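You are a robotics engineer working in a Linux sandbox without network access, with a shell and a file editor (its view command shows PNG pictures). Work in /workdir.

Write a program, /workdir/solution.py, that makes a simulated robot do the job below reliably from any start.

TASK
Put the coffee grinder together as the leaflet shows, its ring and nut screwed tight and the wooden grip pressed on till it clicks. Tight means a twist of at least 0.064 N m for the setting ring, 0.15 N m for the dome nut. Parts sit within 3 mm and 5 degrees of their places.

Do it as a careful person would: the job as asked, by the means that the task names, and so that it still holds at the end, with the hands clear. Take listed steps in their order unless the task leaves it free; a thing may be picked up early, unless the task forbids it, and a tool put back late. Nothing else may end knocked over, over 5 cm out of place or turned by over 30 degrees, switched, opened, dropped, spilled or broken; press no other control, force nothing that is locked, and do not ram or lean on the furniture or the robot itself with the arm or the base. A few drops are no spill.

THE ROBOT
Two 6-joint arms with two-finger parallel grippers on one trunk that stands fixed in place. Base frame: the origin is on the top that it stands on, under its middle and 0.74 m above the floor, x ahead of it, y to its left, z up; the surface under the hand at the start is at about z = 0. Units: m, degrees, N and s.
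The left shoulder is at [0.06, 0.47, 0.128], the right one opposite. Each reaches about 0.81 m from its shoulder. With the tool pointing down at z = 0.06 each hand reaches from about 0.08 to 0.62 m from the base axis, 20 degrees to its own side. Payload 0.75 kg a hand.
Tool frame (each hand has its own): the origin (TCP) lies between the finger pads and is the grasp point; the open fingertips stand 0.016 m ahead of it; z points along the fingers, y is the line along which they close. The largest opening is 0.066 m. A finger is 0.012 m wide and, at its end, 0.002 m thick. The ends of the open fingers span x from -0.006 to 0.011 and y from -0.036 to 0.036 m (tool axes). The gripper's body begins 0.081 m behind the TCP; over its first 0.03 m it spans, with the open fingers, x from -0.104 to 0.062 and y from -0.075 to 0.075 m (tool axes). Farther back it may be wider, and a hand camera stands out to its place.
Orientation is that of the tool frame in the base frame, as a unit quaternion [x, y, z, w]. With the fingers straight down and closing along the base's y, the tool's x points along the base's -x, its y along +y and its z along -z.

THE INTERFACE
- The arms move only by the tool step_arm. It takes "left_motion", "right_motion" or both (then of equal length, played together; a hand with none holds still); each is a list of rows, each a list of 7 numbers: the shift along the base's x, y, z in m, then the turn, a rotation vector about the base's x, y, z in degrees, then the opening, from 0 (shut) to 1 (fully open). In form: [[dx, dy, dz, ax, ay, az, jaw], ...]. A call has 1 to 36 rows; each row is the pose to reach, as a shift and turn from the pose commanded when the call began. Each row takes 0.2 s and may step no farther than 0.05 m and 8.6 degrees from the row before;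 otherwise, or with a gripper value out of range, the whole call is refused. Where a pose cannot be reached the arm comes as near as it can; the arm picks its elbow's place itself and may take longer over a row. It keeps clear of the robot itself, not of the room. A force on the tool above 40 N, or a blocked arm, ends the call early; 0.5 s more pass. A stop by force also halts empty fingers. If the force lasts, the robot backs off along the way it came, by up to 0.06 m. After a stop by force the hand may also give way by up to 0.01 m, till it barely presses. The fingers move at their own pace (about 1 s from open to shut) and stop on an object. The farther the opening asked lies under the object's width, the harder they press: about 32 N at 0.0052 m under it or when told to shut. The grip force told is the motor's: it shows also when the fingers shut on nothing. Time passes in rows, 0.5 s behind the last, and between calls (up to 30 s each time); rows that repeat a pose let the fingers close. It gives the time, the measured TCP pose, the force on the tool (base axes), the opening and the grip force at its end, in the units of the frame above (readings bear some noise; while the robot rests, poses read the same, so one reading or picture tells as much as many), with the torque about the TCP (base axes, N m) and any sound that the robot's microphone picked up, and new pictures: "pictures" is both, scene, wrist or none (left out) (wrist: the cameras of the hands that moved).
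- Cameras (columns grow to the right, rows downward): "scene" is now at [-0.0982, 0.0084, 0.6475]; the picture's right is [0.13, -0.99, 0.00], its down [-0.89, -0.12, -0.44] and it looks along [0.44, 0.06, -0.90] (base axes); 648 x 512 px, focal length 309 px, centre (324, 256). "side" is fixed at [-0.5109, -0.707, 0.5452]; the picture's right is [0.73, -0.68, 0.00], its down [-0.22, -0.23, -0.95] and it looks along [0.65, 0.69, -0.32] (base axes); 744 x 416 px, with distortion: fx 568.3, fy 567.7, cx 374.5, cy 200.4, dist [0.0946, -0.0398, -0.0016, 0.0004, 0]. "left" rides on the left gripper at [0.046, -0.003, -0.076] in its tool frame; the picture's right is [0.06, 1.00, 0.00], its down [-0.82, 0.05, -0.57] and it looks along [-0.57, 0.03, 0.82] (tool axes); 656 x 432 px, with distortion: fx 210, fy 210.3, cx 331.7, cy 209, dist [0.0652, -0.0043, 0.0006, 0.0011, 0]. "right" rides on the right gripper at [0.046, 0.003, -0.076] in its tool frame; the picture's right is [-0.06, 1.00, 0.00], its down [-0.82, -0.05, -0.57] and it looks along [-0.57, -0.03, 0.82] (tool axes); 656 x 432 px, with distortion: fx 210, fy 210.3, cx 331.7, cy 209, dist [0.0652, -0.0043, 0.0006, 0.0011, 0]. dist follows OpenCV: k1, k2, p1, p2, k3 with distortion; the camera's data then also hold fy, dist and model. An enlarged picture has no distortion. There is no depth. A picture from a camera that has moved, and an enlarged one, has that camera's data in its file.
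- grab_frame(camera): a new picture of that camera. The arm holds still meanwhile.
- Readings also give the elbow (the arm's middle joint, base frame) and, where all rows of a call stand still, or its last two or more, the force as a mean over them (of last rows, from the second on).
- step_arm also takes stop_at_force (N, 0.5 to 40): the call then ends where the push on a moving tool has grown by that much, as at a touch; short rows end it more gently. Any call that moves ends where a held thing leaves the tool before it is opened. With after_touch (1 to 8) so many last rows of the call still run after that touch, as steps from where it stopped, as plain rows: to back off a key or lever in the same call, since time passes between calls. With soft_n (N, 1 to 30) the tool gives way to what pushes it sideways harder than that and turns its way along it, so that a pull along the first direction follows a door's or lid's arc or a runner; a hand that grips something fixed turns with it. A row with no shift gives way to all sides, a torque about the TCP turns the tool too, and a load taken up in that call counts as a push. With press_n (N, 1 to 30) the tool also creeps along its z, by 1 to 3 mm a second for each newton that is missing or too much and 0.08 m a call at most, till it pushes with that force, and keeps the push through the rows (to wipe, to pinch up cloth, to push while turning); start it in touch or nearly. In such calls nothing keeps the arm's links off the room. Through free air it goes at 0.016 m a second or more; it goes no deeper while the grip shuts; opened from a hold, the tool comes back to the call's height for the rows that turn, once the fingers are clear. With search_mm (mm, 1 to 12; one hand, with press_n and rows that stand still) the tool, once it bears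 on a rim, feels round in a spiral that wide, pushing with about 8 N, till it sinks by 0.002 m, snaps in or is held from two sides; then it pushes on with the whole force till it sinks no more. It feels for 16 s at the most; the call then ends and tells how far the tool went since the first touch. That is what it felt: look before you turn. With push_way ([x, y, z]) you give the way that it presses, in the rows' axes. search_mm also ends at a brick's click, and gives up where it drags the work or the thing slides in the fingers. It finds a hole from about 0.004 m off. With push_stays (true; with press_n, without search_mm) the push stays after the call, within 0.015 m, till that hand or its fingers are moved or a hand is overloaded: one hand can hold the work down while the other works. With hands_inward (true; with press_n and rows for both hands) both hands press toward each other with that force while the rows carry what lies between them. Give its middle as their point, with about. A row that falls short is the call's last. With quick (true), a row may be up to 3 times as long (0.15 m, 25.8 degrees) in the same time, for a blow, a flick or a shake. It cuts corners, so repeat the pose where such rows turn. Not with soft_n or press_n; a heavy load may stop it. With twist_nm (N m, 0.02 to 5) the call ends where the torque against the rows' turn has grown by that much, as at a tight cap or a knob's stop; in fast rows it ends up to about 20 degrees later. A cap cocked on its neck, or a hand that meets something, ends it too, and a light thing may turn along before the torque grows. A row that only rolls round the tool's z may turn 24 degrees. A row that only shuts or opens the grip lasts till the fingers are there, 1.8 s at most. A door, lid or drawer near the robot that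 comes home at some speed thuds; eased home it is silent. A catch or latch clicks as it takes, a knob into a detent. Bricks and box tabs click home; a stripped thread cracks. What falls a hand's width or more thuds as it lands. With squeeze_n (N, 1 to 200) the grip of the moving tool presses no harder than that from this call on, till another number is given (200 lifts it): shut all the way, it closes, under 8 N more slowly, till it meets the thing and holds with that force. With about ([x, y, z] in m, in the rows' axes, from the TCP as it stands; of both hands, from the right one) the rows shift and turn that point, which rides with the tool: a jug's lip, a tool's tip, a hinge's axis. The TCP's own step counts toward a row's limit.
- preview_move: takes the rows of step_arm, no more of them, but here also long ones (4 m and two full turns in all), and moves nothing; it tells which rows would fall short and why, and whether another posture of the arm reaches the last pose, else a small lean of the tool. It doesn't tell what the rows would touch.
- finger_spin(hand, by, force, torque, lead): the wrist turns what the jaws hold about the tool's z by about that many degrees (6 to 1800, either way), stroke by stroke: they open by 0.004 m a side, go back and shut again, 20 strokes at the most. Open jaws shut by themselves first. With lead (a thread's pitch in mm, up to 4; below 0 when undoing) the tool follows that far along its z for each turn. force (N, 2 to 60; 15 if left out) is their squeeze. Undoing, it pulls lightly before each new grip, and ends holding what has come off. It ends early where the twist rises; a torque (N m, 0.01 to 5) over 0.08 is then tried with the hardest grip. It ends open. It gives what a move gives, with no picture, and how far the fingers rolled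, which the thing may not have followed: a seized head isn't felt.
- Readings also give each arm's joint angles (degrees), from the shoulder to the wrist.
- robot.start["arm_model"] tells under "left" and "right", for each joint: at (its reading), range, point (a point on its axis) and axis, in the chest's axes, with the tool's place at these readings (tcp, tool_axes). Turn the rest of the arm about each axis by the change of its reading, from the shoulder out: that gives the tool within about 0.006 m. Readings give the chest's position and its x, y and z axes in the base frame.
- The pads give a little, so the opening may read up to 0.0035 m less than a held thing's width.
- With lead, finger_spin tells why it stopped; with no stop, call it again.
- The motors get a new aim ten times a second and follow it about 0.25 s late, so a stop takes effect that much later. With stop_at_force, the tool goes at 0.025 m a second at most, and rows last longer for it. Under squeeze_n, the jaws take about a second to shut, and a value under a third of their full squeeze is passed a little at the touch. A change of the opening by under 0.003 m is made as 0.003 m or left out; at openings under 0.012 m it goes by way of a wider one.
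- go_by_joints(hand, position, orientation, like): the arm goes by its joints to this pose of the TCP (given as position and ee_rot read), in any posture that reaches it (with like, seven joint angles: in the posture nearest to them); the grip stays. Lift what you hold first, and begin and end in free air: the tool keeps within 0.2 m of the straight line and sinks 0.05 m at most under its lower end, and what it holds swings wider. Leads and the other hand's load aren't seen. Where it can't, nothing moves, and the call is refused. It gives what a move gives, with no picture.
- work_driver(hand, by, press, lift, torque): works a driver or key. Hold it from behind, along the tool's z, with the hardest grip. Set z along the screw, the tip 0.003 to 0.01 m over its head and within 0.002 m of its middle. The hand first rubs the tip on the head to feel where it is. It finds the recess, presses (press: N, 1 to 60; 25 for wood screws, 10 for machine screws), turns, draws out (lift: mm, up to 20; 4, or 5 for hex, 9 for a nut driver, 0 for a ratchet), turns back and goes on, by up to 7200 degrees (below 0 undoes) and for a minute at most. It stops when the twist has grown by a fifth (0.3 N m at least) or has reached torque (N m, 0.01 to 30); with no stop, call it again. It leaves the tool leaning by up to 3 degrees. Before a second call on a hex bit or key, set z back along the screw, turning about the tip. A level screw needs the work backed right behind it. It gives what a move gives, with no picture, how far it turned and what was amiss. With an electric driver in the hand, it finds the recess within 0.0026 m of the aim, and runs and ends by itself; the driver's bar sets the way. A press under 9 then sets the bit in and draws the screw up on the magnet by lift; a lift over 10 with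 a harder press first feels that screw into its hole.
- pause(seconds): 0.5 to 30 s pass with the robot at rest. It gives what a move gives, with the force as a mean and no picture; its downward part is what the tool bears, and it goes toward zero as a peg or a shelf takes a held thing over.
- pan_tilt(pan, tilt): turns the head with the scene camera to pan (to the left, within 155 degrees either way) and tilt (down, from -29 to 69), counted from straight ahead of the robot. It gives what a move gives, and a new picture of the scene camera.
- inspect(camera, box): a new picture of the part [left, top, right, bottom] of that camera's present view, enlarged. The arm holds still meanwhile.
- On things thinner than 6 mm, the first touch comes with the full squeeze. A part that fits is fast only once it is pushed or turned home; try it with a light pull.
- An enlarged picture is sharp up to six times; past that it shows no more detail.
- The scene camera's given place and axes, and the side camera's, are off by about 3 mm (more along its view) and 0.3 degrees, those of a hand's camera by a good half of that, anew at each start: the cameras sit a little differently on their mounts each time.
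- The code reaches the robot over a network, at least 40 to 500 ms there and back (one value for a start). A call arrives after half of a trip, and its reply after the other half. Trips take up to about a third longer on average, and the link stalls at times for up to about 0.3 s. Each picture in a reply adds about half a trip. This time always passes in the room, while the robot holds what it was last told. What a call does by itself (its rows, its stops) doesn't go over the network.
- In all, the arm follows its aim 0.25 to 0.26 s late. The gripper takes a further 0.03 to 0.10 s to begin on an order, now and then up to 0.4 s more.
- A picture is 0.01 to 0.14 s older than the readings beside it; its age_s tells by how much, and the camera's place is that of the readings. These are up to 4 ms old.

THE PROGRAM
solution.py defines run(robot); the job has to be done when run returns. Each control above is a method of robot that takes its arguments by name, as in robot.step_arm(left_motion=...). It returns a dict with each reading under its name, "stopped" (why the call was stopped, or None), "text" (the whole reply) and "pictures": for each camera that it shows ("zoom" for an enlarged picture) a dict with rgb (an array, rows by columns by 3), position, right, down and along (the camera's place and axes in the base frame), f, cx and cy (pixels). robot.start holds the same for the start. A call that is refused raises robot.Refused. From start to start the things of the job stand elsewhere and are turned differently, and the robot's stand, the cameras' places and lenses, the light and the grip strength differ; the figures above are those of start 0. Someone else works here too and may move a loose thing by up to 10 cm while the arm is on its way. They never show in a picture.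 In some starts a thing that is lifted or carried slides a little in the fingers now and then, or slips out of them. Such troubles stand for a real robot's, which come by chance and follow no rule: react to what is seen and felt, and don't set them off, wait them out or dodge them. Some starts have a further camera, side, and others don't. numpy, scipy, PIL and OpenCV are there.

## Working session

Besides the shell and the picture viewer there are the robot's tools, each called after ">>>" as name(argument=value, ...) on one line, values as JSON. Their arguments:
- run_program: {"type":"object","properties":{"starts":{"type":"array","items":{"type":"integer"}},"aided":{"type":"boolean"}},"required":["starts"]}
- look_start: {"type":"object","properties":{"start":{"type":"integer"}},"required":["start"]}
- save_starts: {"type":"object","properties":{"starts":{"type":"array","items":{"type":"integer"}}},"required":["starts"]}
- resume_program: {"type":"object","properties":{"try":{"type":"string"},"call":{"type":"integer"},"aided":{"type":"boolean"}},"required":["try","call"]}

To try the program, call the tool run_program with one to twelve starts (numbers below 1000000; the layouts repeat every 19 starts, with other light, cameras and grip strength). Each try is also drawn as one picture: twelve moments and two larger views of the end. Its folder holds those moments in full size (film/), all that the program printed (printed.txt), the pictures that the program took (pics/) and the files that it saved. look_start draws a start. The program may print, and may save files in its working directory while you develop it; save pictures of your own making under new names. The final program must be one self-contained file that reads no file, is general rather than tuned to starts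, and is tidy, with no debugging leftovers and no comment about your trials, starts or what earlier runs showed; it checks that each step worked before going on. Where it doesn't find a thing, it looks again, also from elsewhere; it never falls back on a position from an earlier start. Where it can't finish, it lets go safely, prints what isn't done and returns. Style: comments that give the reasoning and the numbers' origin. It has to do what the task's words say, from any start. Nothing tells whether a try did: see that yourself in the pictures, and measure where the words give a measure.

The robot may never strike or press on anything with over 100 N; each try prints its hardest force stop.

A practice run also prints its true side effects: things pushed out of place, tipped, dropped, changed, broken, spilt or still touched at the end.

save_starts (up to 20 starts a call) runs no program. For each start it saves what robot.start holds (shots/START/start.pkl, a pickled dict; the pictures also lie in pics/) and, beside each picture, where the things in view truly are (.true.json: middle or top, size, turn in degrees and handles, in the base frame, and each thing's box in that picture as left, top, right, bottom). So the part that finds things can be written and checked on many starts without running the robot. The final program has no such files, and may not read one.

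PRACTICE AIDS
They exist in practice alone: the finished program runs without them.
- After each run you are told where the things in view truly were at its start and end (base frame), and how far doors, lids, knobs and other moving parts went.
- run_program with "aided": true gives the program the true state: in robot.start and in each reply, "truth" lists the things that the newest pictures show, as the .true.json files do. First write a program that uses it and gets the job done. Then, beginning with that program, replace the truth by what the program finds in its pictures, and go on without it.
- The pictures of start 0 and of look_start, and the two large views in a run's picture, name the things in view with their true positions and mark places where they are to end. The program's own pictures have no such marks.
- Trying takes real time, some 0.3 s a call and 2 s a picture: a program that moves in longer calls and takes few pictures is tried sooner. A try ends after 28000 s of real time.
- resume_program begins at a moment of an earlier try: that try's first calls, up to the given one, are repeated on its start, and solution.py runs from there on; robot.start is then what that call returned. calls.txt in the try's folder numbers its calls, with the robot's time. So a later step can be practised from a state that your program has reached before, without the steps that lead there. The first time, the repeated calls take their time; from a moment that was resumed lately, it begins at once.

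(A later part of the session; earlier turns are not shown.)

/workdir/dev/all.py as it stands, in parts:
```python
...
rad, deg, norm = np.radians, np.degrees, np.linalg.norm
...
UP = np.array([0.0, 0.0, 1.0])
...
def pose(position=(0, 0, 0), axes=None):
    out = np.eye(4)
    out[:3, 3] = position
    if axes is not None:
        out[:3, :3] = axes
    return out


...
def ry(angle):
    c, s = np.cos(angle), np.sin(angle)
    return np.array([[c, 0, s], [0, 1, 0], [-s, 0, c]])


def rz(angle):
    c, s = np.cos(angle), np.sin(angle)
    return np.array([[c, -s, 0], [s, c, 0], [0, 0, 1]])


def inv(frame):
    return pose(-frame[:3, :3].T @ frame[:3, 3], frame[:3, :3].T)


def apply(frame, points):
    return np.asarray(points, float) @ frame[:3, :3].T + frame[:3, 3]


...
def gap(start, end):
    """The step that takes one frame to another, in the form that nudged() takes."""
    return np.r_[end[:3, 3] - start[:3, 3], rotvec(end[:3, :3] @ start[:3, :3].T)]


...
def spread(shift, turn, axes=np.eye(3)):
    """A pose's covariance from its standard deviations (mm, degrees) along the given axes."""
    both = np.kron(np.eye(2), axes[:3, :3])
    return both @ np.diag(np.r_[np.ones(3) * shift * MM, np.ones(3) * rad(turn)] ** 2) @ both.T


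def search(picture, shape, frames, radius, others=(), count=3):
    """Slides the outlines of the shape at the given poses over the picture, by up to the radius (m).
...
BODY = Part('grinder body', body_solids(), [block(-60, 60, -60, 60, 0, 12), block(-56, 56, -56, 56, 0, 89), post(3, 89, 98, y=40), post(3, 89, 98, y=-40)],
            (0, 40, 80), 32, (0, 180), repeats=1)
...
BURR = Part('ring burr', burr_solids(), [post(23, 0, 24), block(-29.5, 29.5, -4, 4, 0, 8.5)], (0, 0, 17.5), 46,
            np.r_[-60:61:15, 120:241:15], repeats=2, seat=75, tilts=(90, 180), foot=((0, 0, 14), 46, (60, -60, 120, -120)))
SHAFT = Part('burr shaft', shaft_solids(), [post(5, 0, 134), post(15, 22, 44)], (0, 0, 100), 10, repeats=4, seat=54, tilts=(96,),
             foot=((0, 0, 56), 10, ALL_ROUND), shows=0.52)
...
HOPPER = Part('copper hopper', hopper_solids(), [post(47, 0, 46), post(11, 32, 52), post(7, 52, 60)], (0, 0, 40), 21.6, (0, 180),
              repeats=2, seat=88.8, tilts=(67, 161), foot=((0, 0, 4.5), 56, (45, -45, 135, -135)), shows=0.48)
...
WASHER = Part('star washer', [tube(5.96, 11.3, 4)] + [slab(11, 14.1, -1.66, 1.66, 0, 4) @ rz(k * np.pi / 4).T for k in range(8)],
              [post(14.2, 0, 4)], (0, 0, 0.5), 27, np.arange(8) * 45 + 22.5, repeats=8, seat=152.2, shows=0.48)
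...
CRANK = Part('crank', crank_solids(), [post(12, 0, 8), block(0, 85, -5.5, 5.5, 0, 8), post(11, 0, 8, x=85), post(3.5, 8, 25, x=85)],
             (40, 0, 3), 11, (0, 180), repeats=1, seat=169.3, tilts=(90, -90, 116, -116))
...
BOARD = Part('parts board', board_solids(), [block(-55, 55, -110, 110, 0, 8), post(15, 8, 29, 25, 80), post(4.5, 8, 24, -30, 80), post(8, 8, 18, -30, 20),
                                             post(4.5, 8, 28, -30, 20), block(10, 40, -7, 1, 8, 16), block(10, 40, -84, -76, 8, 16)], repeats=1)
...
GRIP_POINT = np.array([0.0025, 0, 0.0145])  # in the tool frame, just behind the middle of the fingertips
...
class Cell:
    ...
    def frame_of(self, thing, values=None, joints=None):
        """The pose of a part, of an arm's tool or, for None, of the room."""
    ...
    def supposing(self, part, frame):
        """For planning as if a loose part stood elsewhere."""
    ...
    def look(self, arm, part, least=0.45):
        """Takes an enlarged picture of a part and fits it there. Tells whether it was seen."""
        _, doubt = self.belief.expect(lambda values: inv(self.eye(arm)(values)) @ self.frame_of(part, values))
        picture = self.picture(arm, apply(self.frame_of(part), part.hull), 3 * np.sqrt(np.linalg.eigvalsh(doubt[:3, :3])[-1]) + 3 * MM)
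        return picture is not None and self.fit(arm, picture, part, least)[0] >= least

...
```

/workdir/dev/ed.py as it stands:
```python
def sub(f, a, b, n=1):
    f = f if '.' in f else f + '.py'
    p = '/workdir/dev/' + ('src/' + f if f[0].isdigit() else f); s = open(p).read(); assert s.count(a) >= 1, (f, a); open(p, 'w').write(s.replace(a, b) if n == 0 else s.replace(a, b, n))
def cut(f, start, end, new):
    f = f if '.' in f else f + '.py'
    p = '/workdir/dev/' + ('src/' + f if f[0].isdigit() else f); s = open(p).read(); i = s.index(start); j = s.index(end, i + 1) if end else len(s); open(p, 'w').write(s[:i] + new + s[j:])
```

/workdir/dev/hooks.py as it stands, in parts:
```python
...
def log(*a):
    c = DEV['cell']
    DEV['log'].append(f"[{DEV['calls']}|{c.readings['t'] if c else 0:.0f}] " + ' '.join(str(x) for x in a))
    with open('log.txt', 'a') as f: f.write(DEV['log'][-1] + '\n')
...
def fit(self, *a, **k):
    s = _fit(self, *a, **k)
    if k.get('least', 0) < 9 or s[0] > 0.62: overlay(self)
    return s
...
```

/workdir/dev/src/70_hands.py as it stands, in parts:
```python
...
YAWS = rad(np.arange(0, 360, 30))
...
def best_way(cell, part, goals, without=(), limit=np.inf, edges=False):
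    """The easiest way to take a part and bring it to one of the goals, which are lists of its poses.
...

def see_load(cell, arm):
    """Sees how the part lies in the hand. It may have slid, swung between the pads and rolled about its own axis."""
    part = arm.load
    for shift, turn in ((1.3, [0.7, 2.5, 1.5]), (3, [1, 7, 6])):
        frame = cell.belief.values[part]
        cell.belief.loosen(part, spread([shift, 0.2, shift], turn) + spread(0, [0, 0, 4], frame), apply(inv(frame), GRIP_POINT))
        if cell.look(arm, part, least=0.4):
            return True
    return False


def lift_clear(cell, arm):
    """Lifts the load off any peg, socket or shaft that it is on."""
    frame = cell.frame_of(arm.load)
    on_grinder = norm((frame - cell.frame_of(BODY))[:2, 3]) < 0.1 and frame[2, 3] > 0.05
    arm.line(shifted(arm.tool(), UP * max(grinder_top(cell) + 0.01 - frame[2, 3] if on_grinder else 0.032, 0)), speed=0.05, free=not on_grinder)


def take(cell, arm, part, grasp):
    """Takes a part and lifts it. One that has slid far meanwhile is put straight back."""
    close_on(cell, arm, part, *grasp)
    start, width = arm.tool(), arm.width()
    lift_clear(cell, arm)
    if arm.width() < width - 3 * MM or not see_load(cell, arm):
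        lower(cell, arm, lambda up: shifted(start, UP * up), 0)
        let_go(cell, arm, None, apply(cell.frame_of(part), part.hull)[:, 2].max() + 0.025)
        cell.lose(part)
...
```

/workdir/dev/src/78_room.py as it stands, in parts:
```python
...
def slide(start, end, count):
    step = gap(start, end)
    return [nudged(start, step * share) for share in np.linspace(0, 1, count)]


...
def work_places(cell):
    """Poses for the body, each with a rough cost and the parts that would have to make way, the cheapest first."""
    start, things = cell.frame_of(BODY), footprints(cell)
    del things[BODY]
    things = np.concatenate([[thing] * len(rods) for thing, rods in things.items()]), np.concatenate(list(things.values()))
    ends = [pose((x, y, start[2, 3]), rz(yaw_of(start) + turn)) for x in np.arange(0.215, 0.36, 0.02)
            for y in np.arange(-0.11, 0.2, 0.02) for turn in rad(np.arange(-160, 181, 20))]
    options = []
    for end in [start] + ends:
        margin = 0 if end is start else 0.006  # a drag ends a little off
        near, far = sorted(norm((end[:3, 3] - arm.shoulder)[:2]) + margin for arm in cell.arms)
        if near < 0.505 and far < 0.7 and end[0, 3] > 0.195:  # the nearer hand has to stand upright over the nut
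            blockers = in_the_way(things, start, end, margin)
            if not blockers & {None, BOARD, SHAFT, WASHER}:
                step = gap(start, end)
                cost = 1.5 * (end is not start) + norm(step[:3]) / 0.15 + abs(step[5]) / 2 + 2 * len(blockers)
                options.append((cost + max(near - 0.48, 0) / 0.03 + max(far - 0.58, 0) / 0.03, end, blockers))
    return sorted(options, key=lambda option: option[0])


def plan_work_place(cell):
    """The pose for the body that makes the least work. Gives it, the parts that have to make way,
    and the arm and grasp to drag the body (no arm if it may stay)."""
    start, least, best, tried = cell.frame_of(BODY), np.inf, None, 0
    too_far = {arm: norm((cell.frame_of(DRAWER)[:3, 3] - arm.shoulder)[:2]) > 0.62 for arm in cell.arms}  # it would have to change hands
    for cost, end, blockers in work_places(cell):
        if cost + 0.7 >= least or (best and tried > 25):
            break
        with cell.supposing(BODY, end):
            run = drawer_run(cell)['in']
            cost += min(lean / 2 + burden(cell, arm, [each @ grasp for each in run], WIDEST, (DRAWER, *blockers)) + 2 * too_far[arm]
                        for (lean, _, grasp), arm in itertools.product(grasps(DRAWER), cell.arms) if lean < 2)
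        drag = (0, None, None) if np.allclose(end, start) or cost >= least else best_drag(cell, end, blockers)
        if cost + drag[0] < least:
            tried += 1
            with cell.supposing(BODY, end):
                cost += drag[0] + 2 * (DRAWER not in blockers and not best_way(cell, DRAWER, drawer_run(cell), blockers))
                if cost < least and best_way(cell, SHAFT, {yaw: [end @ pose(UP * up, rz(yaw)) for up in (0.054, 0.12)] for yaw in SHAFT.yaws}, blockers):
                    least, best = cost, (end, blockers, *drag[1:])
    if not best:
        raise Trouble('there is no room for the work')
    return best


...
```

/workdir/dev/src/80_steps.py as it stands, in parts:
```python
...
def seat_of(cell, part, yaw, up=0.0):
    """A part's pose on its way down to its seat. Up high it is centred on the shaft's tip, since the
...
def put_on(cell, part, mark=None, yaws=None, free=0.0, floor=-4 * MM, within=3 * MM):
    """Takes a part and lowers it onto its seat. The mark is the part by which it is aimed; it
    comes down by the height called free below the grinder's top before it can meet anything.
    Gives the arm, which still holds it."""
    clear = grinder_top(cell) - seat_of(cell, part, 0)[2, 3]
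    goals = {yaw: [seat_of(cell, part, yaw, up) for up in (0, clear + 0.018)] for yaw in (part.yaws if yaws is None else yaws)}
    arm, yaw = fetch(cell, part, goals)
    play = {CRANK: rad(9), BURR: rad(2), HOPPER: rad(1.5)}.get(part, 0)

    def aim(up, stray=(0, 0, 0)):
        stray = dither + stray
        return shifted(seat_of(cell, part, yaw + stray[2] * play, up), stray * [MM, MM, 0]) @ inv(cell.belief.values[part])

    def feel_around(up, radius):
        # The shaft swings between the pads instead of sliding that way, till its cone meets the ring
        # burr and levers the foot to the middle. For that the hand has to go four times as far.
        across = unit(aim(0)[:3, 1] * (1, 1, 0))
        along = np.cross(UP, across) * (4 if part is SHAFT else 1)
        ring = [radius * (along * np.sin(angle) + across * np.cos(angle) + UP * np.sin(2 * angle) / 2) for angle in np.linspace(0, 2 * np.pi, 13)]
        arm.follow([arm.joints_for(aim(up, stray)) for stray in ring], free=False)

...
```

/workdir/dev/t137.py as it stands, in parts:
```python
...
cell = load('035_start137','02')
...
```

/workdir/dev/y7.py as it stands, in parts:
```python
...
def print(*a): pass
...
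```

View /workdir/pics/a.png

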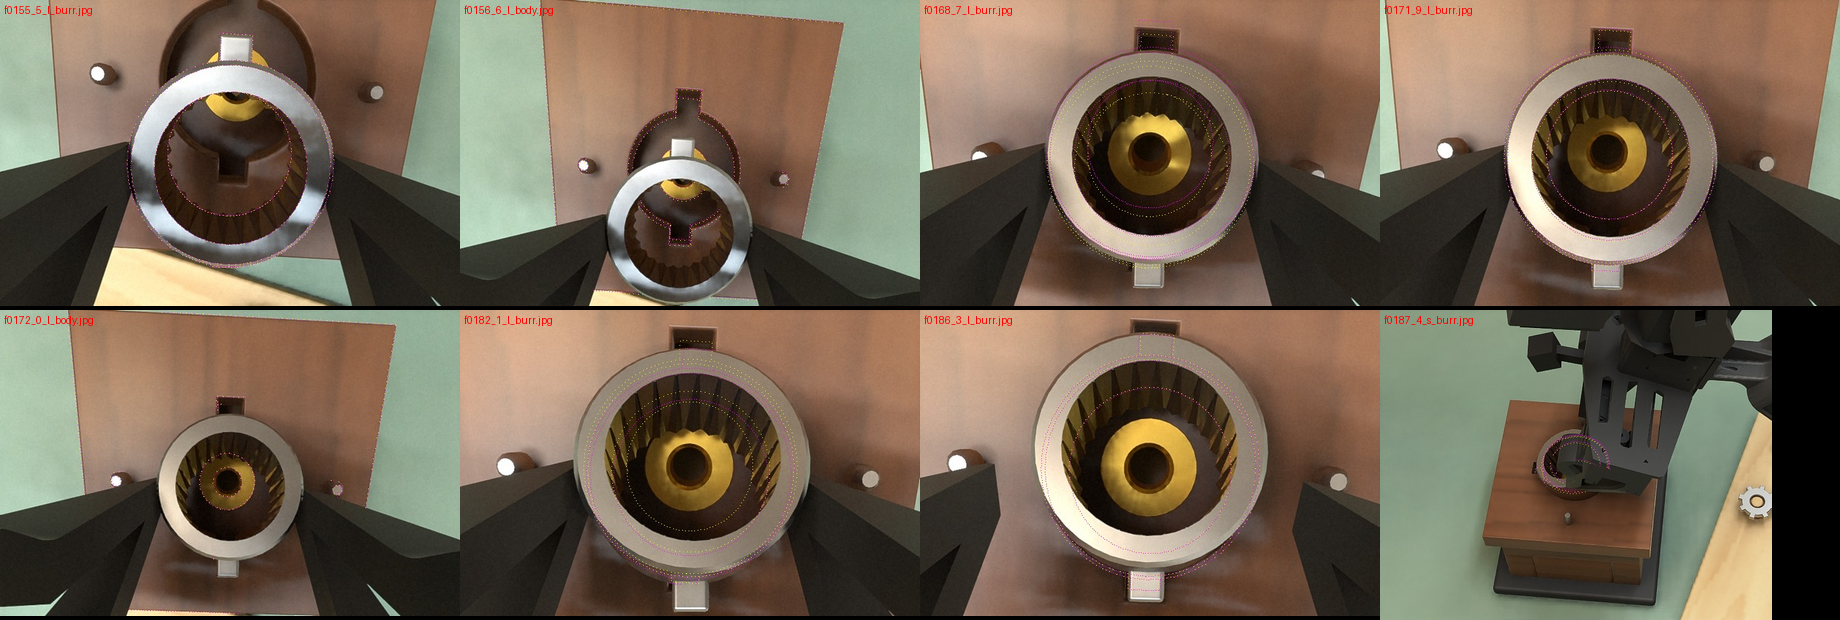

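```bash
cd /workdir/dev; sed -n 150,405p src/75_find.py | cut -c1-220
```

```text
def guess_near(cell, arm, part, spot):
    """The best pose near a spot for each way in which the part may rest."""
    stances = part.stances if part in cell.upset else part.stances[:1]
    radii = [0.008 + 0.3 * norm(np.ptp(part.hull @ stance.T, axis=0)[:2]) for stance in stances]
    picture = cell.picture(arm, spot[None], part.shape.reach + max(radii))
    if picture is None:
        return []
    eye, guesses = cell.eye(arm, picture)(cell.belief.values), []

    def on_ray(point, axes):
        ray, height = point - eye[:3, 3], apply(standing(cell, part, spot, axes)[0], part.shape.middle)[2]
        return standing(cell, part, eye[:3, 3] + ray * (height - eye[2, 3]) / ray[2], axes)

    for stance, radius in zip(stances, radii):
        repeats = part.repeats if abs(stance[2, 2]) > 0.99 else 1
        yaws = np.arange(0, 2 * np.pi / repeats, min(rad(15), 0.008 / part.shape.reach)) if repeats else [0]
        found = [eye @ frame for _, frame in search(picture, part.shape, [inv(eye) @ on_ray(spot, rz(yaw) @ stance)[0] for yaw in yaws], radius)]
        poses = [on_ray(apply(frame, part.shape.middle), rz(turn) @ frame[:3, :3])
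                 for frame in found[:3 if repeats else 2] for turn in (0, np.pi)[:1 + (repeats == 1)]]
        for frame, _ in poses[:2]:
            # A long part slopes where one end lies on the board's edge, on a rail or on another part.
            if is_upright(frame) and (part is CRANK and frame[2, 3] > 0.005 or part in (CRANK, DRAWER) and part in cell.upset and arm):
                across = frame[:3, int(part is CRANK)]
                poses += [(nudged(frame, np.r_[0, 0, 0.005, across * slope], apply(frame, part.shape.middle)), ASLANT) for slope in rad([-12, 12])]
        tried = [try_out(cell, arm, picture, part, *each) for each in poses if not inside_another(cell, part, each[0])]
        guesses += sorted((guess for guess in tried if not inside_another(cell, part, guess.fitted)), key=lambda guess: guess.evidence)[-1:]
    return sorted(guesses, key=lambda guess: -guess.evidence)


def guess_again(cell, arm, guess):
    """Tries a guess from another side, where a chance fit or the wrong way up doesn't hold."""
    picture = cell.picture(arm, apply(guess.fitted, guess.part.hull), 0.01)
    again = try_out(cell, arm, picture, guess.part, guess.fitted, guess.doubt) if picture else guess._replace(share=0)
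    return again._replace(share=(guess.share + again.share) / 2)


def accept(cell, arm, guess):
    part = guess.part
    cell.note(part, guess.frame, guess.doubt)
    if part is BODY and BODY in cell.upset and cell.upset[BODY][:3, 0] @ guess.frame[:3, 0] < 0:
        turn_round(cell, BODY)
    if not cell.look(arm, part, least=0.35):
        cell.lost.add(part)
    elif guess.frame[2, 3] > 0.05 and (cell.frame_of(part) - seat_of(cell, part, 0))[2, 3] < 2.5 * MM:
        cell.hand_over(part, BODY, spread(0, 0))


def in_clutter(cell, guess):
    """Whether a guess lies at something much bigger than its part, whose print and edges give chance fits."""
    middle, radius = apply(guess.fitted, guess.part.shape.middle) * (1, 1, 0), 2 * guess.part.shape.reach + 0.01
    around = np.array([middle + rz(yaw) @ (radius, 0, 0.01) for yaw in YAWS])
    return len(cell.clutter) > 0 and bool(np.mean(block_distance(around, cell.clutter) < MM) > 0.3)


def look_for_lost(view):
    """Notes the parts that are plainly seen; these leave fewer places for the others. How a small part has
    fallen can't be told from afar. Gives hints of places that call for a closer look."""
    cell, arm, hints = view.cell, view.arm, []
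    for (count, for_big), part in itertools.product(((3, 0.7), (7, LIKELY)), LOOKS):
        if part not in cell.lost:
            continue
        big = part in (BODY, BOARD)
        least = for_big if big else np.inf if part in cell.upset else SURE
        near = (guess for spot in view.spots(part, count) for guess in guess_near(cell, arm, part, spot)[:1])
        guesses = []
        for guess in filter(None, itertools.chain([guess_home(cell, arm, part)], near)):
            guesses.append(guess)
            if guess.share > max(least, SURE):
                break
        guesses.sort(key=lambda guess: -guess.share)
        if guesses and guesses[0].share > least:
            accept(cell, arm, guesses[0])
        elif not big and count > 3:
            hints += [(guess.share - in_clutter(cell, guess), part, apply(guess.fitted, part.shape.middle)) for guess in guesses[:4]]
            hints += [(1, part, apply(home(cell, part)[0], part.shape.middle))] if home(cell, part) else []
            hints += [(LIKELY, part, np.r_[cell.upset[part][:2, 3], 0.01])] if part in cell.upset else []
    return [Hint(*hint) for hint in hints]


def close_views(cell, place, heights=(0.07, 0.14, 0.22)):
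    """Brings a hand's camera to where it sees a place from near by and aslant, and then to another side of it."""
    marks, options = place + 0.015 * np.array([(1, 0, 0), (-1, 0, 0), (0, 1, 0), (0, -1, 0)]), []
    backs = {thing: inv(cell.frame_of(thing)) for thing in cell.things()}
    for arm, height, facing, lean in itertools.product(cell.arms, heights, YAWS, rad([0, 30])):
        frame = hand_at(place + rz(facing) @ (-0.7 * height, 0, height), facing, lean)
        cost = burden(cell, arm, [frame, shifted(frame, -UP * 0.02)], WIDEST)
        if cost < np.inf and not arm.load:
            hidden = [thing.shape.hides(apply(back @ frame, CAMERA_PLACE[arm.name]), apply(back, marks)) for thing, back in backs.items()]
            options.append((cost + 12 * height - lean + 4 * np.mean(np.any(hidden, axis=0)), facing, arm, frame))
    while options:
        _, facing, arm, frame = min(options, key=lambda option: option[0])
        make_way(cell, arm)
        arm.travel(frame, WIDEST)
        yield arm
        options = [(option[0] + (option[2] is not arm), *option[1:]) for option in options if np.cos(option[1] - facing) < 0.3]


def look_closely(cell, place):
    """Notes the lost part that is at a place, if there is one. At a draw it is taken to be on its foot,
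    the more so if no hand has had it yet."""
    def merit(guess):
        return guess.share - guess.part.shows - 0.2 * in_clutter(cell, guess)

    views, guesses = close_views(cell, place), []
    arm = next(views, None)
    for part in sorted(cell.lost - {BODY, BOARD}, key=PARTS.index) if arm else ():
        if home(cell, part) and norm((home(cell, part)[0][:3, 3] - place)[:2]) < 0.02:
            guesses.append(guess_home(cell, arm, part))
        if place[2] < 0.08:
            guesses += guess_near(cell, arm, part, place)
    guesses = [guess for guess in guesses if guess and merit(guess) > -0.08]
    if guesses:
        arm = next(views, arm)
        best = max((guess_again(cell, arm, guess) for guess in guesses),
                   key=lambda guess: merit(guess) + (0.05 if guess.part in cell.handled else 0.2) * is_upright(guess.frame))
        if merit(best) > 0:
            accept(cell, arm, best)


def turn_round(cell, thing):
    cell.belief.derive(thing, lambda values: values[thing] @ pose(axes=rz(np.pi)))


def tell_front(cell):
    """The body's outline is nearly the same from the front and from behind. Colour tells them apart:
    the opening shows the black base plate, where the back wall is as brown as the corners."""
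    def views():
        yield None
        options = []
        for arm, side, skew, lean in itertools.product(cell.arms, (1, -1), rad([0, 25, -25, 50, -50]), rad([15, 0, 30, -15])):
            facing = side * np.pi / 2 + skew
            frame = cell.frame_of(BODY) @ hand_at(rz(facing) @ (-0.11, 0, 0.13), facing, lean)
            options.append((burden(cell, arm, [frame, shifted(frame, -UP * 0.015)], WIDEST) + abs(skew), arm, frame))
        for cost, arm, frame in sorted(options, key=lambda option: option[0])[:6:2]:
            if cost < np.inf:
                make_way(cell, arm)
                arm.travel(frame, WIDEST)
                see_body(cell, arm)
                yield arm

    for arm in views():
        body, eye = cell.frame_of(BODY), cell.eye(arm)(cell.belief.values)
        toward = unit(apply(inv(body), eye[:3, 3]) - (0, 0, 0.02))
        side = np.sign(toward[1])
        points = np.array([(x, side * 48.5, z) for x in (-38, 38, -12, -6, 0, 6, 12) for z in (17, 20, 23)]) * MM
        hidden = np.any([shape.hides(inv(frame)[:3, 3], apply(inv(frame) @ inv(eye) @ body, points))
                         for shape, frame in cell.in_front(BODY, eye, None) + [(BODY.shape, inv(eye) @ body)]], axis=0)
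        picture = abs(toward[1]) > 0.3 and not hidden[6:].any() and not hidden[:6].all() and cell.picture(arm, apply(body, points), 0.01)
        if picture:
            pixels = picture.pixels(apply(inv(eye) @ body, points))
            warmth = cv2.remap(np.log(cv2.blur(picture.rgb, (5, 5)) + np.float32(8)) @ TONES[0], pixels[None].astype(np.float32), None, cv2.INTER_LINEAR)[0]
            colder = np.median(warmth[:6][~hidden[:6]]) - np.median(warmth[6:])
            if not 0.12 < colder < 0.25:
                return turn_round(cell, BODY) if (colder > 0.2) != (side < 0) else None
    raise Trouble("the body's front cannot be seen")


def calibrate(cell, arm):
    """Looks at the nearest big thing from three sides, which tells the errors of the wrist's joints.
    From afar that thing may have been taken for standing the other way round."""
    thing = min({BODY, BOARD} - cell.lost, key=lambda part: norm(cell.frame_of(part)[:3, 3] - arm.shoulder) - 0.2 * (part is BODY))
    place = cell.frame_of(thing)[:3, 3]
    heading = bearing(place - arm.shoulder)

    def is_seen():
        for least in (0.75, 0.75, 0.6, 0.6):
            if cell.look(arm, thing, least):
                return True
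            turn_round(cell, thing)
        return False

    seen = []
    for facing, lean in rad([(0, 25), (90, 0), (-90, 0)]):
        frames = [hand_at(place - rz(heading) @ (back, 0, 0) + UP * 0.17, heading + facing, lean) for back in np.arange(0, 0.2, 0.02)]
        frames = [frame for frame in frames if burden(cell, arm, [frame, shifted(frame, -UP * 0.02)], WIDEST) < 1]
        if frames:
            make_way(cell, arm)
            arm.travel(frames[0], WIDEST)
            seen.append(is_seen())
    if seen and not any(seen):
        cell.lose(thing)
        raise Trouble(f'the {thing} is not where it was')
    arm.calibrated = True


def hidden_patches(view):
    """Places on the table that a view doesn't show, first the big ones that lie among the parts."""
    cell, ground = view.cell, GROUND[::5, ::5]
    rods = np.concatenate(list(footprints(cell).values()))
    free = np.array([np.min(norm(row[:, None] - rods[:, :2], axis=-1) - rods[:, 3], axis=1) > 0.01 for row in ground])
    hidden = free & view.reached[::5, ::5] & (view.on_plane(~view.known(), 0.01, ground) < 0.5)
    middle = np.mean([(0.3, 0)] + [cell.frame_of(part)[:2, 3] for part in cell.things()], axis=0)
    merit = hidden * cv2.blur(np.float32(hidden), (7, 7)) * np.exp(-norm(ground - middle, axis=-1) / 0.3)
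    while merit.max() > 0.04:
        place = ground[np.unravel_index(merit.argmax(), merit.shape)]
        merit[norm(ground - place, axis=-1) < 0.15] = 0
        yield np.r_[place, 0.01]


def other_views(view):
    """Views of the hands' cameras: of what is hidden from the head, and then from places all over the table."""
    cell = view.cell
    for place in itertools.islice(hidden_patches(view), 8):
        with contextlib.suppress(Trouble, StopIteration):
            yield Overview(cell, next(close_views(cell, place, (0.14, 0.22))))
    for (heading, turn), arm in itertools.product(((20, 90), (55, -90), (40, 0), (0, 60), (70, 0)), cell.arms):
        heading = arm.side * rad(heading)
        frame = hand_at(arm.shoulder + rz(heading) @ (0.4, 0, 0.13), heading + arm.side * rad(turn))
        if not arm.load and burden(cell, arm, [frame, shifted(frame, -UP * 0.02)], WIDEST) < 2:
            make_way(cell, arm)
            arm.travel(frame, WIDEST)
            yield Overview(cell, arm)


def still_there(view, part):
    """A part that the head can't see well is taken to be where it was; a hand looks before it takes it."""
    cell, least = view.cell, 0.6 if part in (BODY, BOARD) else 0.4
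    cell.belief.loosen(part, spread([1, 1, 0], [0, 0, 1]), part.shape.middle)
    hull = apply(cell.frame_of(part), part.hull)
    outline = view.mask([hull])
    picture = np.sum(outline & ~view.robot) > outline.sum() / 2 and cell.picture(None, hull, 0.008)
    return not picture or cell.in_sight(None, picture, part)[1] < 0.5 or cell.fit(None, picture, part, least)[0] >= least


def survey(cell):
    """Checks that all loose things are where they were, and looks for those that are missing: with the
    head, from near by at each likely place, from other points of view, and last at the unlikely places."""
    make_way(cell)
    cell.head = Picture(cell.call('pan_tilt', pan=14, tilt=58)['pictures']['scene']).pose  # the whole table is in view
    view = Overview(cell, None)
    for part in cell.things():
        if cell.carriers[part] is None and not still_there(view, part):
            cell.lose(part)
    if CRANK in cell.mounted() and BODY not in cell.lost:
        with contextlib.suppress(Trouble):
            see_crank(cell, None)
    hints, views, looked_at = look_for_lost(view), other_views(view), []
    while True:
        cell.clutter = view.clutter()
        for arm in cell.arms:
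            if not arm.calibrated and {BODY, BOARD} - cell.lost:
                calibrate(cell, arm)
        missing = cell.lost - {BOARD}
        if not missing:
            return
        hints = [hint for hint in hints if hint.part in missing and all(norm(hint.place - place) > 0.015 for place in looked_at)]
        best = max(hints, key=lambda hint: hint.share) if hints and len(looked_at) < 20 else None
        if (not best or best.share < LIKELY) and (other := next(views, None)):
            hints += look_for_lost(other)
        elif best:
            looked_at.append(best.place)
            with contextlib.suppress(Trouble):
                look_closely(cell, best.place)
        else:
            raise Missing(f'the {" and the ".join(map(str, missing))} cannot be found')
```

```bash
cd /workdir/dev; cat y7.py; cat src/40_belief.py | sed -n 1,74p; python3 - <<'E'
import glob,re,collections
st=collections.defaultdict(list)
for f in glob.glob('/workdir/runs/03[1-5]_start*/log.txt'):
    L=open(f).read().split('\n')
    for i,l in enumerate(L):
        if 'lowered to' in l and i+1<len(L):
            m=re.search(r'fit (left|right) ([a-z ]+) (-?[\d.]+) chi',L[i+1])
            if m and float(l.split()[-1])<3: st[m[2]].append(float(m[3]))
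import numpy as np
for k,v in st.items(): print(k,len(v),np.round(np.percentile(v,[0,2,10,50]),2), np.round(sorted(v)[:6],2))
E
```

```text
def note(s):
    with open('sum.txt', 'a') as f: f.write(s + '\n')
def main(robot):
    cell = dev_main(robot, last='ring burr in')
    rng = np.random.default_rng(int(abs(robot.start['left_position'][0]) * 1e5 + abs(robot.start['right_position'][1]) * 1e7))
    a0 = rng.uniform(0, 2 * np.pi)
    for k in range(6):
        a = a0 + k * 2 * np.pi / 3
        DITHER[0] = (2.3 * np.cos(a), 2.3 * np.sin(a), 0) if 2 <= k < 5 else (0, 0, 0)
        if k:
            cell.hand_over(SHAFT, None, spread(0, 0))
        n0, t0 = len(DEV['log']), cell.readings['t']
        log('===== shaft', k, np.round(DITHER[0], 1))
        done = []
        def step(cell):
            if k == 5 and not done:
                goals = {yaw: [pose((0.28, -0.08, up), rz(yaw)) for up in (0.1, 0.13)] for yaw in YAWS}
                arm, yaw = fetch(cell, SHAFT, goals); done.append(1)
                arm.travel(goals[yaw][1] @ inv(cell.belief.values[SHAFT]))
                DEV['drop'] = int(rng.integers(1, 6))
                arm.line(shifted(arm.tool(), np.array([0.0, 0.1, 0])), speed=0.03)
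                raise Trouble('no drop')
            put_shaft_in(cell)
        try: attempt(cell, step, SHAFT); res = 'ok'
        except Trouble as t: res = 'FAIL ' + str(t)
        L = DEV['log'][n0:]
        note(f"{k} {np.round(DITHER[0][:2], 1)} {res} {true_tilt(SHAFT)} low {[l.split('lowered to')[-1].strip() for l in L if 'lowered to' in l]} troubles {[l.split('TROUBLE')[-1].strip()[:40] for l in L if 'TROUBLE' in l]} {cell.readings['t'] - t0:.0f}s")
        checkpoint(cell, 's%d' % k)
        if res != 'ok': return
    parts = [SPRING, RING, WASHER, SPACER, CRANK, NUT, GRIP]
    for k in rng.permutation(len(parts))[:3]:
        part, done, t0 = parts[k], [], cell.readings['t']
        def step(cell):
            if done: return
            goals = {yaw: [pose((0.28, -0.06, up), rz(yaw)) for up in (0.14, 0.17)] for yaw in (part.yaws if part.repeats != 1 else YAWS)}
            arm, yaw = fetch(cell, part, goals)
            DEV['drop'] = int(rng.integers(1, 14)); done.append(1)
            arm.travel(goals[yaw][1] @ inv(cell.belief.values[part]))
            raise Trouble('no drop')
        log('===== drop', part); n0 = len(DEV['log'])
        try: attempt(cell, step); res = 'ok'
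        except Trouble as t:
            res = 'FAIL ' + str(t)
            with contextlib.suppress(Trouble): back_off(cell); put_down(cell)
            if part in cell.lost or not is_upright(cell.frame_of(part)):
                cell.lost.discard(part); cell.carriers.pop(part, None)
        DEV.pop('drop', None); L = DEV['log'][n0:]
        note(f"{part}: {res} true {true_tilt(part)} found {[l.split('tilt')[-1].strip() for l in L if '   accept' in l]} looks {sum('-- look_closely' in l for l in L)} turns {sum('-- turn_up' in l for l in L)} troubles {sum('TROUBLE' in l for l in L)} {cell.readings['t'] - t0:.0f}s")
        checkpoint(cell, 'd' + part.name.split()[-1])
def print(*a): pass
run = guarded(main)
# ---------------------------------------------------------------------------------------------
# What is known, and how well
# ---------------------------------------------------------------------------------------------

class Noting(dict):
    """Values that note which of them are read."""

    def __init__(self, values):
        super().__init__(values)
        self.read = set()

    def __getitem__(self, key):
        self.read.add(key)
        return super().__getitem__(key)


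class Belief:
    """An extended Kalman filter over named poses and six-vectors. The parts, the cameras' mounts and
    the arms' errors are all in it, so each picture of a part also calibrates the arm that took it."""

    def __init__(self):
        self.values, self.slots, self.cov = {}, {}, np.zeros((0, 0))

    def put(self, key, value, cov):
        if key not in self.slots:
            self.slots[key] = slice(len(self.cov), len(self.cov) + 6)
            self.cov = np.pad(self.cov, (0, 6))
        slot = self.slots[key]
        self.values[key] = value
        self.cov[slot, :] = self.cov[:, slot] = 0
        self.cov[slot, slot] = cov

    def loosen(self, key, cov, pivot=(0, 0, 0)):
        """Adds doubt to a pose; its turns are about a point of the thing itself."""
        lever = np.eye(6)
        lever[:3, 3:] = np.cross(np.eye(3), self.values[key][:3, :3] @ pivot)
        self.cov[self.slots[key], self.slots[key]] += lever @ cov @ lever.T

    @staticmethod
    def moved(value, step):
        return nudged(value, step) if value.ndim == 2 else value + step

    def linear(self, function):
        """The pose that the function makes of the values, and how it changes with them."""
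        values = Noting(self.values)
        frame, slope = function(values), np.zeros((6, len(self.cov)))
        for key in values.read:
            steps = [function({**self.values, key: self.moved(self.values[key], step)}) for step in np.eye(6) * 1e-4]
            slope[:, self.slots[key]] = np.transpose([gap(frame, step) for step in steps]) / 1e-4
        return frame, slope

    def expect(self, function):
        frame, slope = self.linear(function)
        return frame, slope @ self.cov @ slope.T

    def derive(self, key, function):
        """Replaces a pose by a function of the values, as when a part changes hands."""
        frame, slope = self.linear(function)
        slot, shared = self.slots[key], slope @ self.cov
        self.values[key] = frame
        self.cov[slot, :], self.cov[:, slot] = shared, shared.T
        self.cov[slot, slot] = shared @ slope.T

    def learn(self, function, seen, told, pull=np.zeros(6), slop=np.zeros((6, 6))):
        """Takes in that the function's pose is near the one seen, with the inverse covariance told.
        The pull is the likelihood's gradient there, and the slop what the function leaves out."""
        before, change = self.values, np.zeros(len(self.cov))
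        for _ in range(3):
            frame, slope = self.linear(function)
            gain = self.cov @ slope.T @ np.linalg.inv(np.eye(6) + told @ (slope @ self.cov @ slope.T + slop))
            change = gain @ (told @ (gap(frame, seen) + slope @ change) + pull)
            self.values = {key: self.moved(value, change[self.slots[key]]) for key, value in before.items()}
        self.cov = self.cov - gain @ told @ slope @ self.cov
        self.cov = (self.cov + self.cov.T) / 2
ring burr 45 [0.2  0.53 0.76 0.83] [0.2  0.57 0.73 0.75 0.76 0.77]
burr shaft 94 [0.32 0.51 0.55 0.65] [0.32 0.49 0.51 0.51 0.52 0.53]
spring 32 [0.62 0.63 0.67 0.73] [0.62 0.63 0.66 0.67 0.67 0.68]
copper hopper 30 [0.45 0.5  0.54 0.57] [0.45 0.53 0.53 0.54 0.55 0.55]
setting ring 32 [0.71 0.73 0.77 0.85] [0.71 0.75 0.75 0.77 0.78 0.78]
star washer 32 [0.55 0.59 0.62 0.65] [0.55 0.61 0.61 0.62 0.63 0.63]
spacer 32 [0.58 0.59 0.6  0.72] [0.58 0.59 0.59 0.6  0.61 0.64]
crank 33 [0.34 0.37 0.65 0.72] [0.34 0.38 0.63 0.65 0.65 0.65]
dome nut 31 [0.63 0.64 0.67 0.72] [0.63 0.64 0.66 0.67 0.68 0.68]
wooden grip 29 [0.66 0.67 0.7  0.83] [0.66 0.68 0.69 0.7  0.7  0.71]
```

```bash
cd /workdir/dev; cp -r src src_old_9; cat > e10.py <<'E'
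from ed import *
cut('src/70_hands.py', 'def see_load(cell, arm):', 'def lift_clear(', '''def see_load(cell, arm):
    """Sees how the part lies in the hand. It may have slid, swung between the pads and rolled about its own axis."""
    def loosen(shift, turn):
        cell.belief.loosen(part, spread([shift, 0.2, shift], turn) + spread(0, [0, 0, 4], frame), apply(inv(frame), GRIP_POINT))

    def swung(angle):
        return pose(GRIP_POINT, ry(angle)) @ pose(-GRIP_POINT) @ frame

    def merit(angle):
        with cell.supposing(part, swung(angle)):
            return cell.fit(arm, picture, part, np.inf)[0] - 0.1 * bool(angle)

    part, frame = arm.load, cell.belief.values[arm.load]
    loosen(1.3, [0.7, 2.5, 1.5])
    if cell.look(arm, part, least=max(part.shows - 0.05, 0.4)):
        return True
    loosen(3, [1, 7, 6])
    picture = cell.picture(arm, apply(cell.frame_of(part), part.hull), 0.015)
    if picture is None:
        return False
    angle = max(rad([0, 12, -12, 24, -24]), key=merit)
    cell.belief.values[part] = swung(angle if merit(angle) >= 0.4 else 0)
    return cell.fit(arm, picture, part, 0.4)[0] >= 0.4


''')
sub('src/80_steps.py', '''        # The shaft swings between the pads instead of sliding that way, till its cone meets the ring
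        # burr and levers the foot to the middle. For that the hand has to go four times as far.
''', '''        # The shaft swings between the pads instead of sliding that way, till its cone meets the ring
        # burr and levers the foot to the middle. For that the hand has to go four times as far.
        # The ring burr swings, too, when one of its lugs has caught on the body's top.
''')
sub('src/80_steps.py', '(4 if part is SHAFT else 1)', '{SHAFT: 4, BURR: 2}.get(part, 1)')
sub('src/80_steps.py', 'play = {CRANK: rad(9), BURR: rad(2), HOPPER: rad(1.5)}', 'play = {CRANK: rad(9), BURR: rad(2.5), HOPPER: rad(1.5)}')
sub('src/80_steps.py', '''        see_load(cell, arm)
        up = (cell.frame_of(part) - seat_of(cell, part, yaw))[2, 3]
        if up < within:
            return arm
        up = max(up + 0.006, (clear - free + 0.004) * (part is SHAFT))  # the shaft's foot has to come right off the bushing
''', '''        is_plain = see_load(cell, arm) or part is not BURR  # a ring burr that has swung would stay wedged in its pocket
        up = (cell.frame_of(part) - seat_of(cell, part, yaw))[2, 3]
        if up < within and is_plain:
            return arm
        up = max(up + 0.006, (clear - free + 0.004) * (part in (BURR, SHAFT)))  # these two have to come right out
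''')
sub('src/78_room.py', '''            if not blockers & {None, BOARD, SHAFT, WASHER}:
                step = gap(start, end)
''', '''            step = gap(start, end)
            if not blockers & {None, BOARD, SHAFT, WASHER} and (end is start or norm(step * [1, 1, 1, 0, 0, 0.06]) > 0.015):
''')
sub('src/78_room.py', '''def plan_work_place(cell):''', '''def shaft_reaches(cell, margin, without):
    """Whether one hand can bring the shaft from its socket into the body, even if that comes to stand a little off."""
    places = [margin * rz(yaw)[0] + UP * up for yaw in YAWS[::3] for up in (SHAFT.seat, 0.12)]
    return best_way(cell, SHAFT, {yaw: [cell.frame_of(BODY) @ pose(place, rz(yaw)) for place in places] for yaw in SHAFT.yaws}, without)


def plan_work_place(cell):''')
sub('src/78_room.py', '''                if cost < least and best_way(cell, SHAFT, {yaw: [end @ pose(UP * up, rz(yaw)) for up in (0.054, 0.12)] for yaw in SHAFT.yaws}, blockers):''',
 '''                if cost < least and shaft_reaches(cell, 0.01 if drag[1] else 0.004, blockers):''')
E
python3 e10.py; cat ed.py; python3 t137.py | tail -12; sed -n 1,60p hooks.py | cut -c1-200
```

```text
def sub(f, a, b, n=1):
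    f = f if '.' in f else f + '.py'
    p = '/workdir/dev/' + ('src/' + f if f[0].isdigit() else f); s = open(p).read(); assert s.count(a) >= 1, (f, a); open(p, 'w').write(s.replace(a, b) if n == 0 else s.replace(a, b, n))
def cut(f, start, end, new):
    f = f if '.' in f else f + '.py'
    p = '/workdir/dev/' + ('src/' + f if f[0].isdigit() else f); s = open(p).read(); i = s.index(start); j = s.index(end, i + 1) if end else len(s); open(p, 'w').write(s[:i] + new + s[j:])
[(np.float64(0.5), 'left hand', np.float64(1.56)), (np.float64(0.5), 'right hand', np.float64(0.84)), (np.float64(0.5), 'left hand', np.float64(1.11)), (np.float64(1.0), 'right hand', np.float64(0.22))]
True False
[275.  50.   0.] 178.10000000000005 set() left hand
1.79 [315. 110.   0.] -22 []
1.98 [275.  50.   0.] -22 []
2.12 [275.  70.   0.] -22 []
2.16 [275.  50.   0.] -42 []
[(0, np.float64(1.7860363963195347), set())]
[np.float64(0.44116323509558225), np.float64(0.633581091889586)]
[(np.float64(0.5), 'left hand', np.float64(1.57)), (np.float64(0.5), 'right hand', np.float64(0.84)), (np.float64(0.5), 'left hand', np.float64(1.13)), (np.float64(1.0), 'right hand', np.float64(0.22))]
True True
[275.  50.   0.] 178.10000000000005 set() left hand
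# ---- development hooks ----
import pickle, time, os, base64, zlib, traceback
np.set_printoptions(precision=2, suppress=True, linewidth=200)
DEV = dict(n=0, log=[], truth={}, calls=0, cell=None, t0=time.time())
def log(*a):
    c = DEV['cell']
    DEV['log'].append(f"[{DEV['calls']}|{c.readings['t'] if c else 0:.0f}] " + ' '.join(str(x) for x in a))
    with open('log.txt', 'a') as f: f.write(DEV['log'][-1] + '\n')
_call = Cell.call
def call(self, name, **k):
    DEV['cell'] = self
    r = _call(self, name, **k); DEV['calls'] += 1
    for t in r.get('truth') or []: DEV['truth'][t['name']] = dict(t, at=DEV['calls'])
    extra = [l for l in r['text'].split('\n') if not l.startswith(('t:', 'left_', 'right_', 'chest', 'head pan', 'left joints allow', 'right joints allow', 'truth')) and 'times; it has' not in l and '
    if name in ('grab_frame', 'pan_tilt'): extra = []
    if extra or r.get('stopped'): log('  >>', name, r.get('stopped'), ' | '.join(l for l in extra if l != r.get('stopped'))[:400])
    return r
Cell.call = call
def overlay(self, tag=''):
    arm, pic, part, frame, expected, others, score, surprise, aside = self.last_fit
    im = pic.rgb.copy()
    for fr, col in ((expected, (255, 255, 0)), (frame, (255, 0, 255))):
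        o = Outline(pic, part.shape, fr, others, step=5 if col[1] else 3, most=3000)
        if len(o.points):
            for u, v in np.round(o.project(fr)[1]).astype(int): im[v, u] = col
    DEV['n'] += 1; name = f"f{DEV['calls']:04d}_{DEV['n'] % 10}_{arm.name[0] if arm else 's'}_{part.name.split()[-1]}.jpg"
    cv2.imwrite(name, im[..., ::-1], [1, 92])
    with open('fits.pkl', 'ab') as f: pickle.dump(dict(name=name, part=part.name, jpg=cv2.imencode('.jpg', pic.rgb, [1, 96])[1].tobytes(), f=pic.f, centre=pic.centre, frame=frame, score=score, held=bo
        others=[(next((p.name for p in PARTS + [BOARD] if p.shape is sh), 'fingers'), fr) for sh, fr in others]), f)
    g = gap(expected, frame)
    log(f"  fit {arm.name if arm else 'scene'} {part.name} {score:.2f} chi {surprise:.0f} sd {aside * 1000:.1f} d {(g[:3] * 1000).round(1)} {deg(g[3:]).round(1)} {name}")
_fit = Cell.fit
def fit(self, *a, **k):
    s = _fit(self, *a, **k)
    if k.get('least', 0) < 9 or s[0] > 0.62: overlay(self)
    return s
Cell.fit = fit
_lm = Cell.learn_mount
def learn_mount(self, arm): _lm(self, arm); overlay(self)
Cell.learn_mount = learn_mount
def true_frame(part):
    t = DEV['truth'][part.name]; T = pose(t['centre'], rz(rad(t['yaw'])))
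    T[:3, 3] -= T[:3, :3] @ (part.shape.middle * [1, 1, 0]); T[2, 3] = t['foot_top_z'][0]
    return T
def tell(cell, *parts):
    for p in parts:
        f = cell.frame_of(p); t = DEV['truth'].get(p.name)
        s = f"{p.name}: believed {(f[:3, 3] * 1000).round(1)} yaw {deg(yaw_of(f)):.1f} lean {deg(lean_of(f)):.1f}"
        if t: s += f" | true({t['at']}) {(true_frame(p)[:3, 3] * 1000).round(1)} yaw {t['yaw']} tilt {t['tilt']} top {t['foot_top_z'][1]}"
        log(s)
def snap(cell, name, arm=None, part=None, margin=0.01):
    pic = cell.picture(arm) if part is None else cell.picture(arm, apply(cell.frame_of(part), part.hull), margin)
    if pic is not None: cv2.imwrite(f"s{DEV['calls']:04d}_{name}.jpg", pic.rgb[..., ::-1], [1, 92])
THINGS = lambda: {p.name: p for p in PARTS + [BOARD]}
class Pk(pickle.Pickler):
    def persistent_id(self, o):
        if isinstance(o, Part) and o.name in THINGS(): return o.name
        if o is DEV['cell'].robot: return 'robot'
        if isinstance(o, type) and o.__name__ in globals() and globals()[o.__name__] is o and o.__module__ == Cell.__module__: return 'class ' + o.__name__
def checkpoint(cell, name, extra=None):
```

```bash
cd /workdir/dev; diff -r src_old_9 src; cat dry.py | head -60
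```

```text
diff -r src_old_9/70_hands.py src/70_hands.py
144,146c144
<     part = arm.load
<     for shift, turn in ((1.3, [0.7, 2.5, 1.5]), (3, [1, 7, 6])):
<         frame = cell.belief.values[part]
---
>     def loosen(shift, turn):
148,150c146,164
<         if cell.look(arm, part, least=0.4):
<             return True
<     return False
---
> 
>     def swung(angle):
>         return pose(GRIP_POINT, ry(angle)) @ pose(-GRIP_POINT) @ frame
> 
>     def merit(angle):
>         with cell.supposing(part, swung(angle)):
>             return cell.fit(arm, picture, part, np.inf)[0] - 0.1 * bool(angle)
> 
>     part, frame = arm.load, cell.belief.values[arm.load]
>     loosen(1.3, [0.7, 2.5, 1.5])
>     if cell.look(arm, part, least=max(part.shows - 0.05, 0.4)):
>         return True
>     loosen(3, [1, 7, 6])
>     picture = cell.picture(arm, apply(cell.frame_of(part), part.hull), 0.015)
>     if picture is None:
>         return False
>     angle = max(rad([0, 12, -12, 24, -24]), key=merit)
>     cell.belief.values[part] = swung(angle if merit(angle) >= 0.4 else 0)
>     return cell.fit(arm, picture, part, 0.4)[0] >= 0.4
diff -r src_old_9/78_room.py src/78_room.py
60,61c60,61
<             if not blockers & {None, BOARD, SHAFT, WASHER}:
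<                 step = gap(start, end)
---
>             step = gap(start, end)
>             if not blockers & {None, BOARD, SHAFT, WASHER} and (end is start or norm(step * [1, 1, 1, 0, 0, 0.06]) > 0.015):
66a67,72
> def shaft_reaches(cell, margin, without):
>     """Whether one hand can bring the shaft from its socket into the body, even if that comes to stand a little off."""
>     places = [margin * rz(yaw)[0] + UP * up for yaw in YAWS[::3] for up in (SHAFT.seat, 0.12)]
>     return best_way(cell, SHAFT, {yaw: [cell.frame_of(BODY) @ pose(place, rz(yaw)) for place in places] for yaw in SHAFT.yaws}, without)
> 
> 
84c90
<                 if cost < least and best_way(cell, SHAFT, {yaw: [end @ pose(UP * up, rz(yaw)) for up in (0.054, 0.12)] for yaw in SHAFT.yaws}, blockers):
---
>                 if cost < least and shaft_reaches(cell, 0.01 if drag[1] else 0.004, blockers):
diff -r src_old_9/80_steps.py src/80_steps.py
119c119
<     play = {CRANK: rad(9), BURR: rad(2), HOPPER: rad(1.5)}.get(part, 0)
---
>     play = {CRANK: rad(9), BURR: rad(2.5), HOPPER: rad(1.5)}.get(part, 0)
127a128
>         # The ring burr swings, too, when one of its lugs has caught on the body's top.
129c130
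<         along = np.cross(UP, across) * (4 if part is SHAFT else 1)
---
>         along = np.cross(UP, across) * {SHAFT: 4, BURR: 2}.get(part, 1)
154c155
<         see_load(cell, arm)
---
>         is_plain = see_load(cell, arm) or part is not BURR  # a ring burr that has swung would stay wedged in its pocket
156c157
<         if up < within:
---
>         if up < within and is_plain:
158c159
<         up = max(up + 0.006, (clear - free + 0.004) * (part is SHAFT))  # the shaft's foot has to come right off the bushing
---
>         up = max(up + 0.006, (clear - free + 0.004) * (part in (BURR, SHAFT)))  # these two have to come right out
# kinematic dry run of the plan on the true layouts:  dry.py k...
import sys, glob, pickle, time
src = '\n\n'.join(open(f).read() for f in sorted(glob.glob('/workdir/dev/src/*.py')))
exec(compile(src, 'all.py', 'exec')); open('all.py', 'w').write(src)
from lay import T
np.set_printoptions(precision=1, suppress=True, linewidth=200)
class Robot:
    class Refused(Exception): pass
LOG = []
def log(*a): LOG.append(' '.join(str(x) for x in a))
def setq(arm, q):
    f = arm.links(q)[1]; r = arm.cell.readings
    r[arm.name + '_position'] = f[:3, 3]; r[arm.name + '_ee_rot'] = Rotation.from_matrix(f[:3, :3]).as_quat(); arm.command = f
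W = {}
def follow(self, path, free=True, **k):
    q = path[-1]; cell = self.cell
    if self.load and self.load not in (BODY, DRAWER):
        f = self.tool(q) @ cell.belief.values[self.load]
        floor = self.load.seat if norm((f - cell.frame_of(BODY))[:2, 3]) < (0.01 if self.load is not GRIP else 0.09) else 0
        if f[2, 3] < floor: q = self.joints_for(shifted(self.tool(q), UP * (floor - f[2, 3])))
    if free and len(path) > 3 and sys._getframe(1).f_code.co_name == 'travel':
        r = self.room(path).min()
        if r < 0.004: log(f'[tight {r * 1000:.0f} {sys._getframe(2).f_code.co_name}]')
    setq(self, q); W['rows'] = W.get('rows', 0) + len(path) + 5
    if self.opening > 0: cell.readings[self.name + '_grip_width'] = self.opening
    return True
def grip(self, opening, squeeze=200):
    self.opening = opening = min(opening, WIDEST); f = sys._getframe(1).f_locals
    if 'pinch' in f: self.cell.snaps = 1
    self.cell.readings[self.name + '_grip_width'] = opening or (f['width'] if 'width' in f else f['part'].width if 'part' in f else 0.021)
Arm.follow, Arm.grip, Arm.resume = follow, grip, lambda self: None
Arm.send = lambda self, frames, **k: setq(self, self.solve(frames[-1])) or True
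Cell.look = lambda *a, **k: True
tell_front = lambda cell: None
def see_crank(cell, arm): cell.belief.put(CRANK, pose(UP * CRANK.seat, rz(yaw_of(cell.belief.values[CRANK]))), spread(1, 1))
def wind(arm, tight):
    q = arm.joints(); q[5] = arm.side * STROKE; setq(arm, q)
    return True
def traced(name, text):
    f = globals()[name]
    def g(*a, **k):
        t = time.time(); r = f(*a, **k); log(text(r, *a, **k)) ; return r
    globals()[name] = g
def brief(f): return f"({f[0, 3]:.2f},{f[1, 3]:.2f},{deg(yaw_of(f)):.0f})"
_c = close_on
def close_on(cell, arm, part, grasp, held):
    w = cell.frame_of(part) @ grasp; log(f"{part.name.split()[-1]}:{arm.name[0]}{deg(np.arctan2(-w[2, 0], -w[2, 2])):.0f}".replace('-0', '0') + '/' * (not np.allclose(grasp, held))); _c(cell, arm, part, grasp, held)
traced('set_down', lambda r, cell, arm, f: 'ASIDE' + brief(f) + ('' if is_upright(f) else f't{deg(lean_of(f)):.0f}'))
traced('drag_body', lambda r, cell, arm, g, f: 'DRAG' + brief(f))
traced('spin', lambda r, cell, arm, part, *a: 'SPIN' + part.name.split()[-1])
traced('best_pinch', lambda r, cell, f: '-' if r[0] == np.inf else f'p{r[1].name[0]}{r[0]:.1f}')
def true_frame(part, t):
    F = pose(t['centre'], rz(rad(t['yaw']))); F[:3, 3] -= F[:3, :3] @ (part.shape.middle * [1, 1, 0]); F[2, 3] = t['foot_top_z'][0] if not (part is CRANK and t['tilt']) else 0.008
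    return F
def make(k):
    robot = Robot(); robot.start = pickle.load(open(f'/workdir/shots/{k}/start.pkl', 'rb')); cell = Cell(robot)
    names = {p.name: p for p in PARTS + [BOARD]}; d = {**T[k], **EXTRA.get(k, {})}
    for n, t in d.items():
        if n in names: cell.note(names[n], true_frame(names[n], t), spread(0.1, 0.1))
    if BOARD not in cell.carriers: cell.note(BOARD, cell.frame_of(SHAFT) @ pose((-0.025, -0.08, -0.008)), spread(0.1, 0.1))
```

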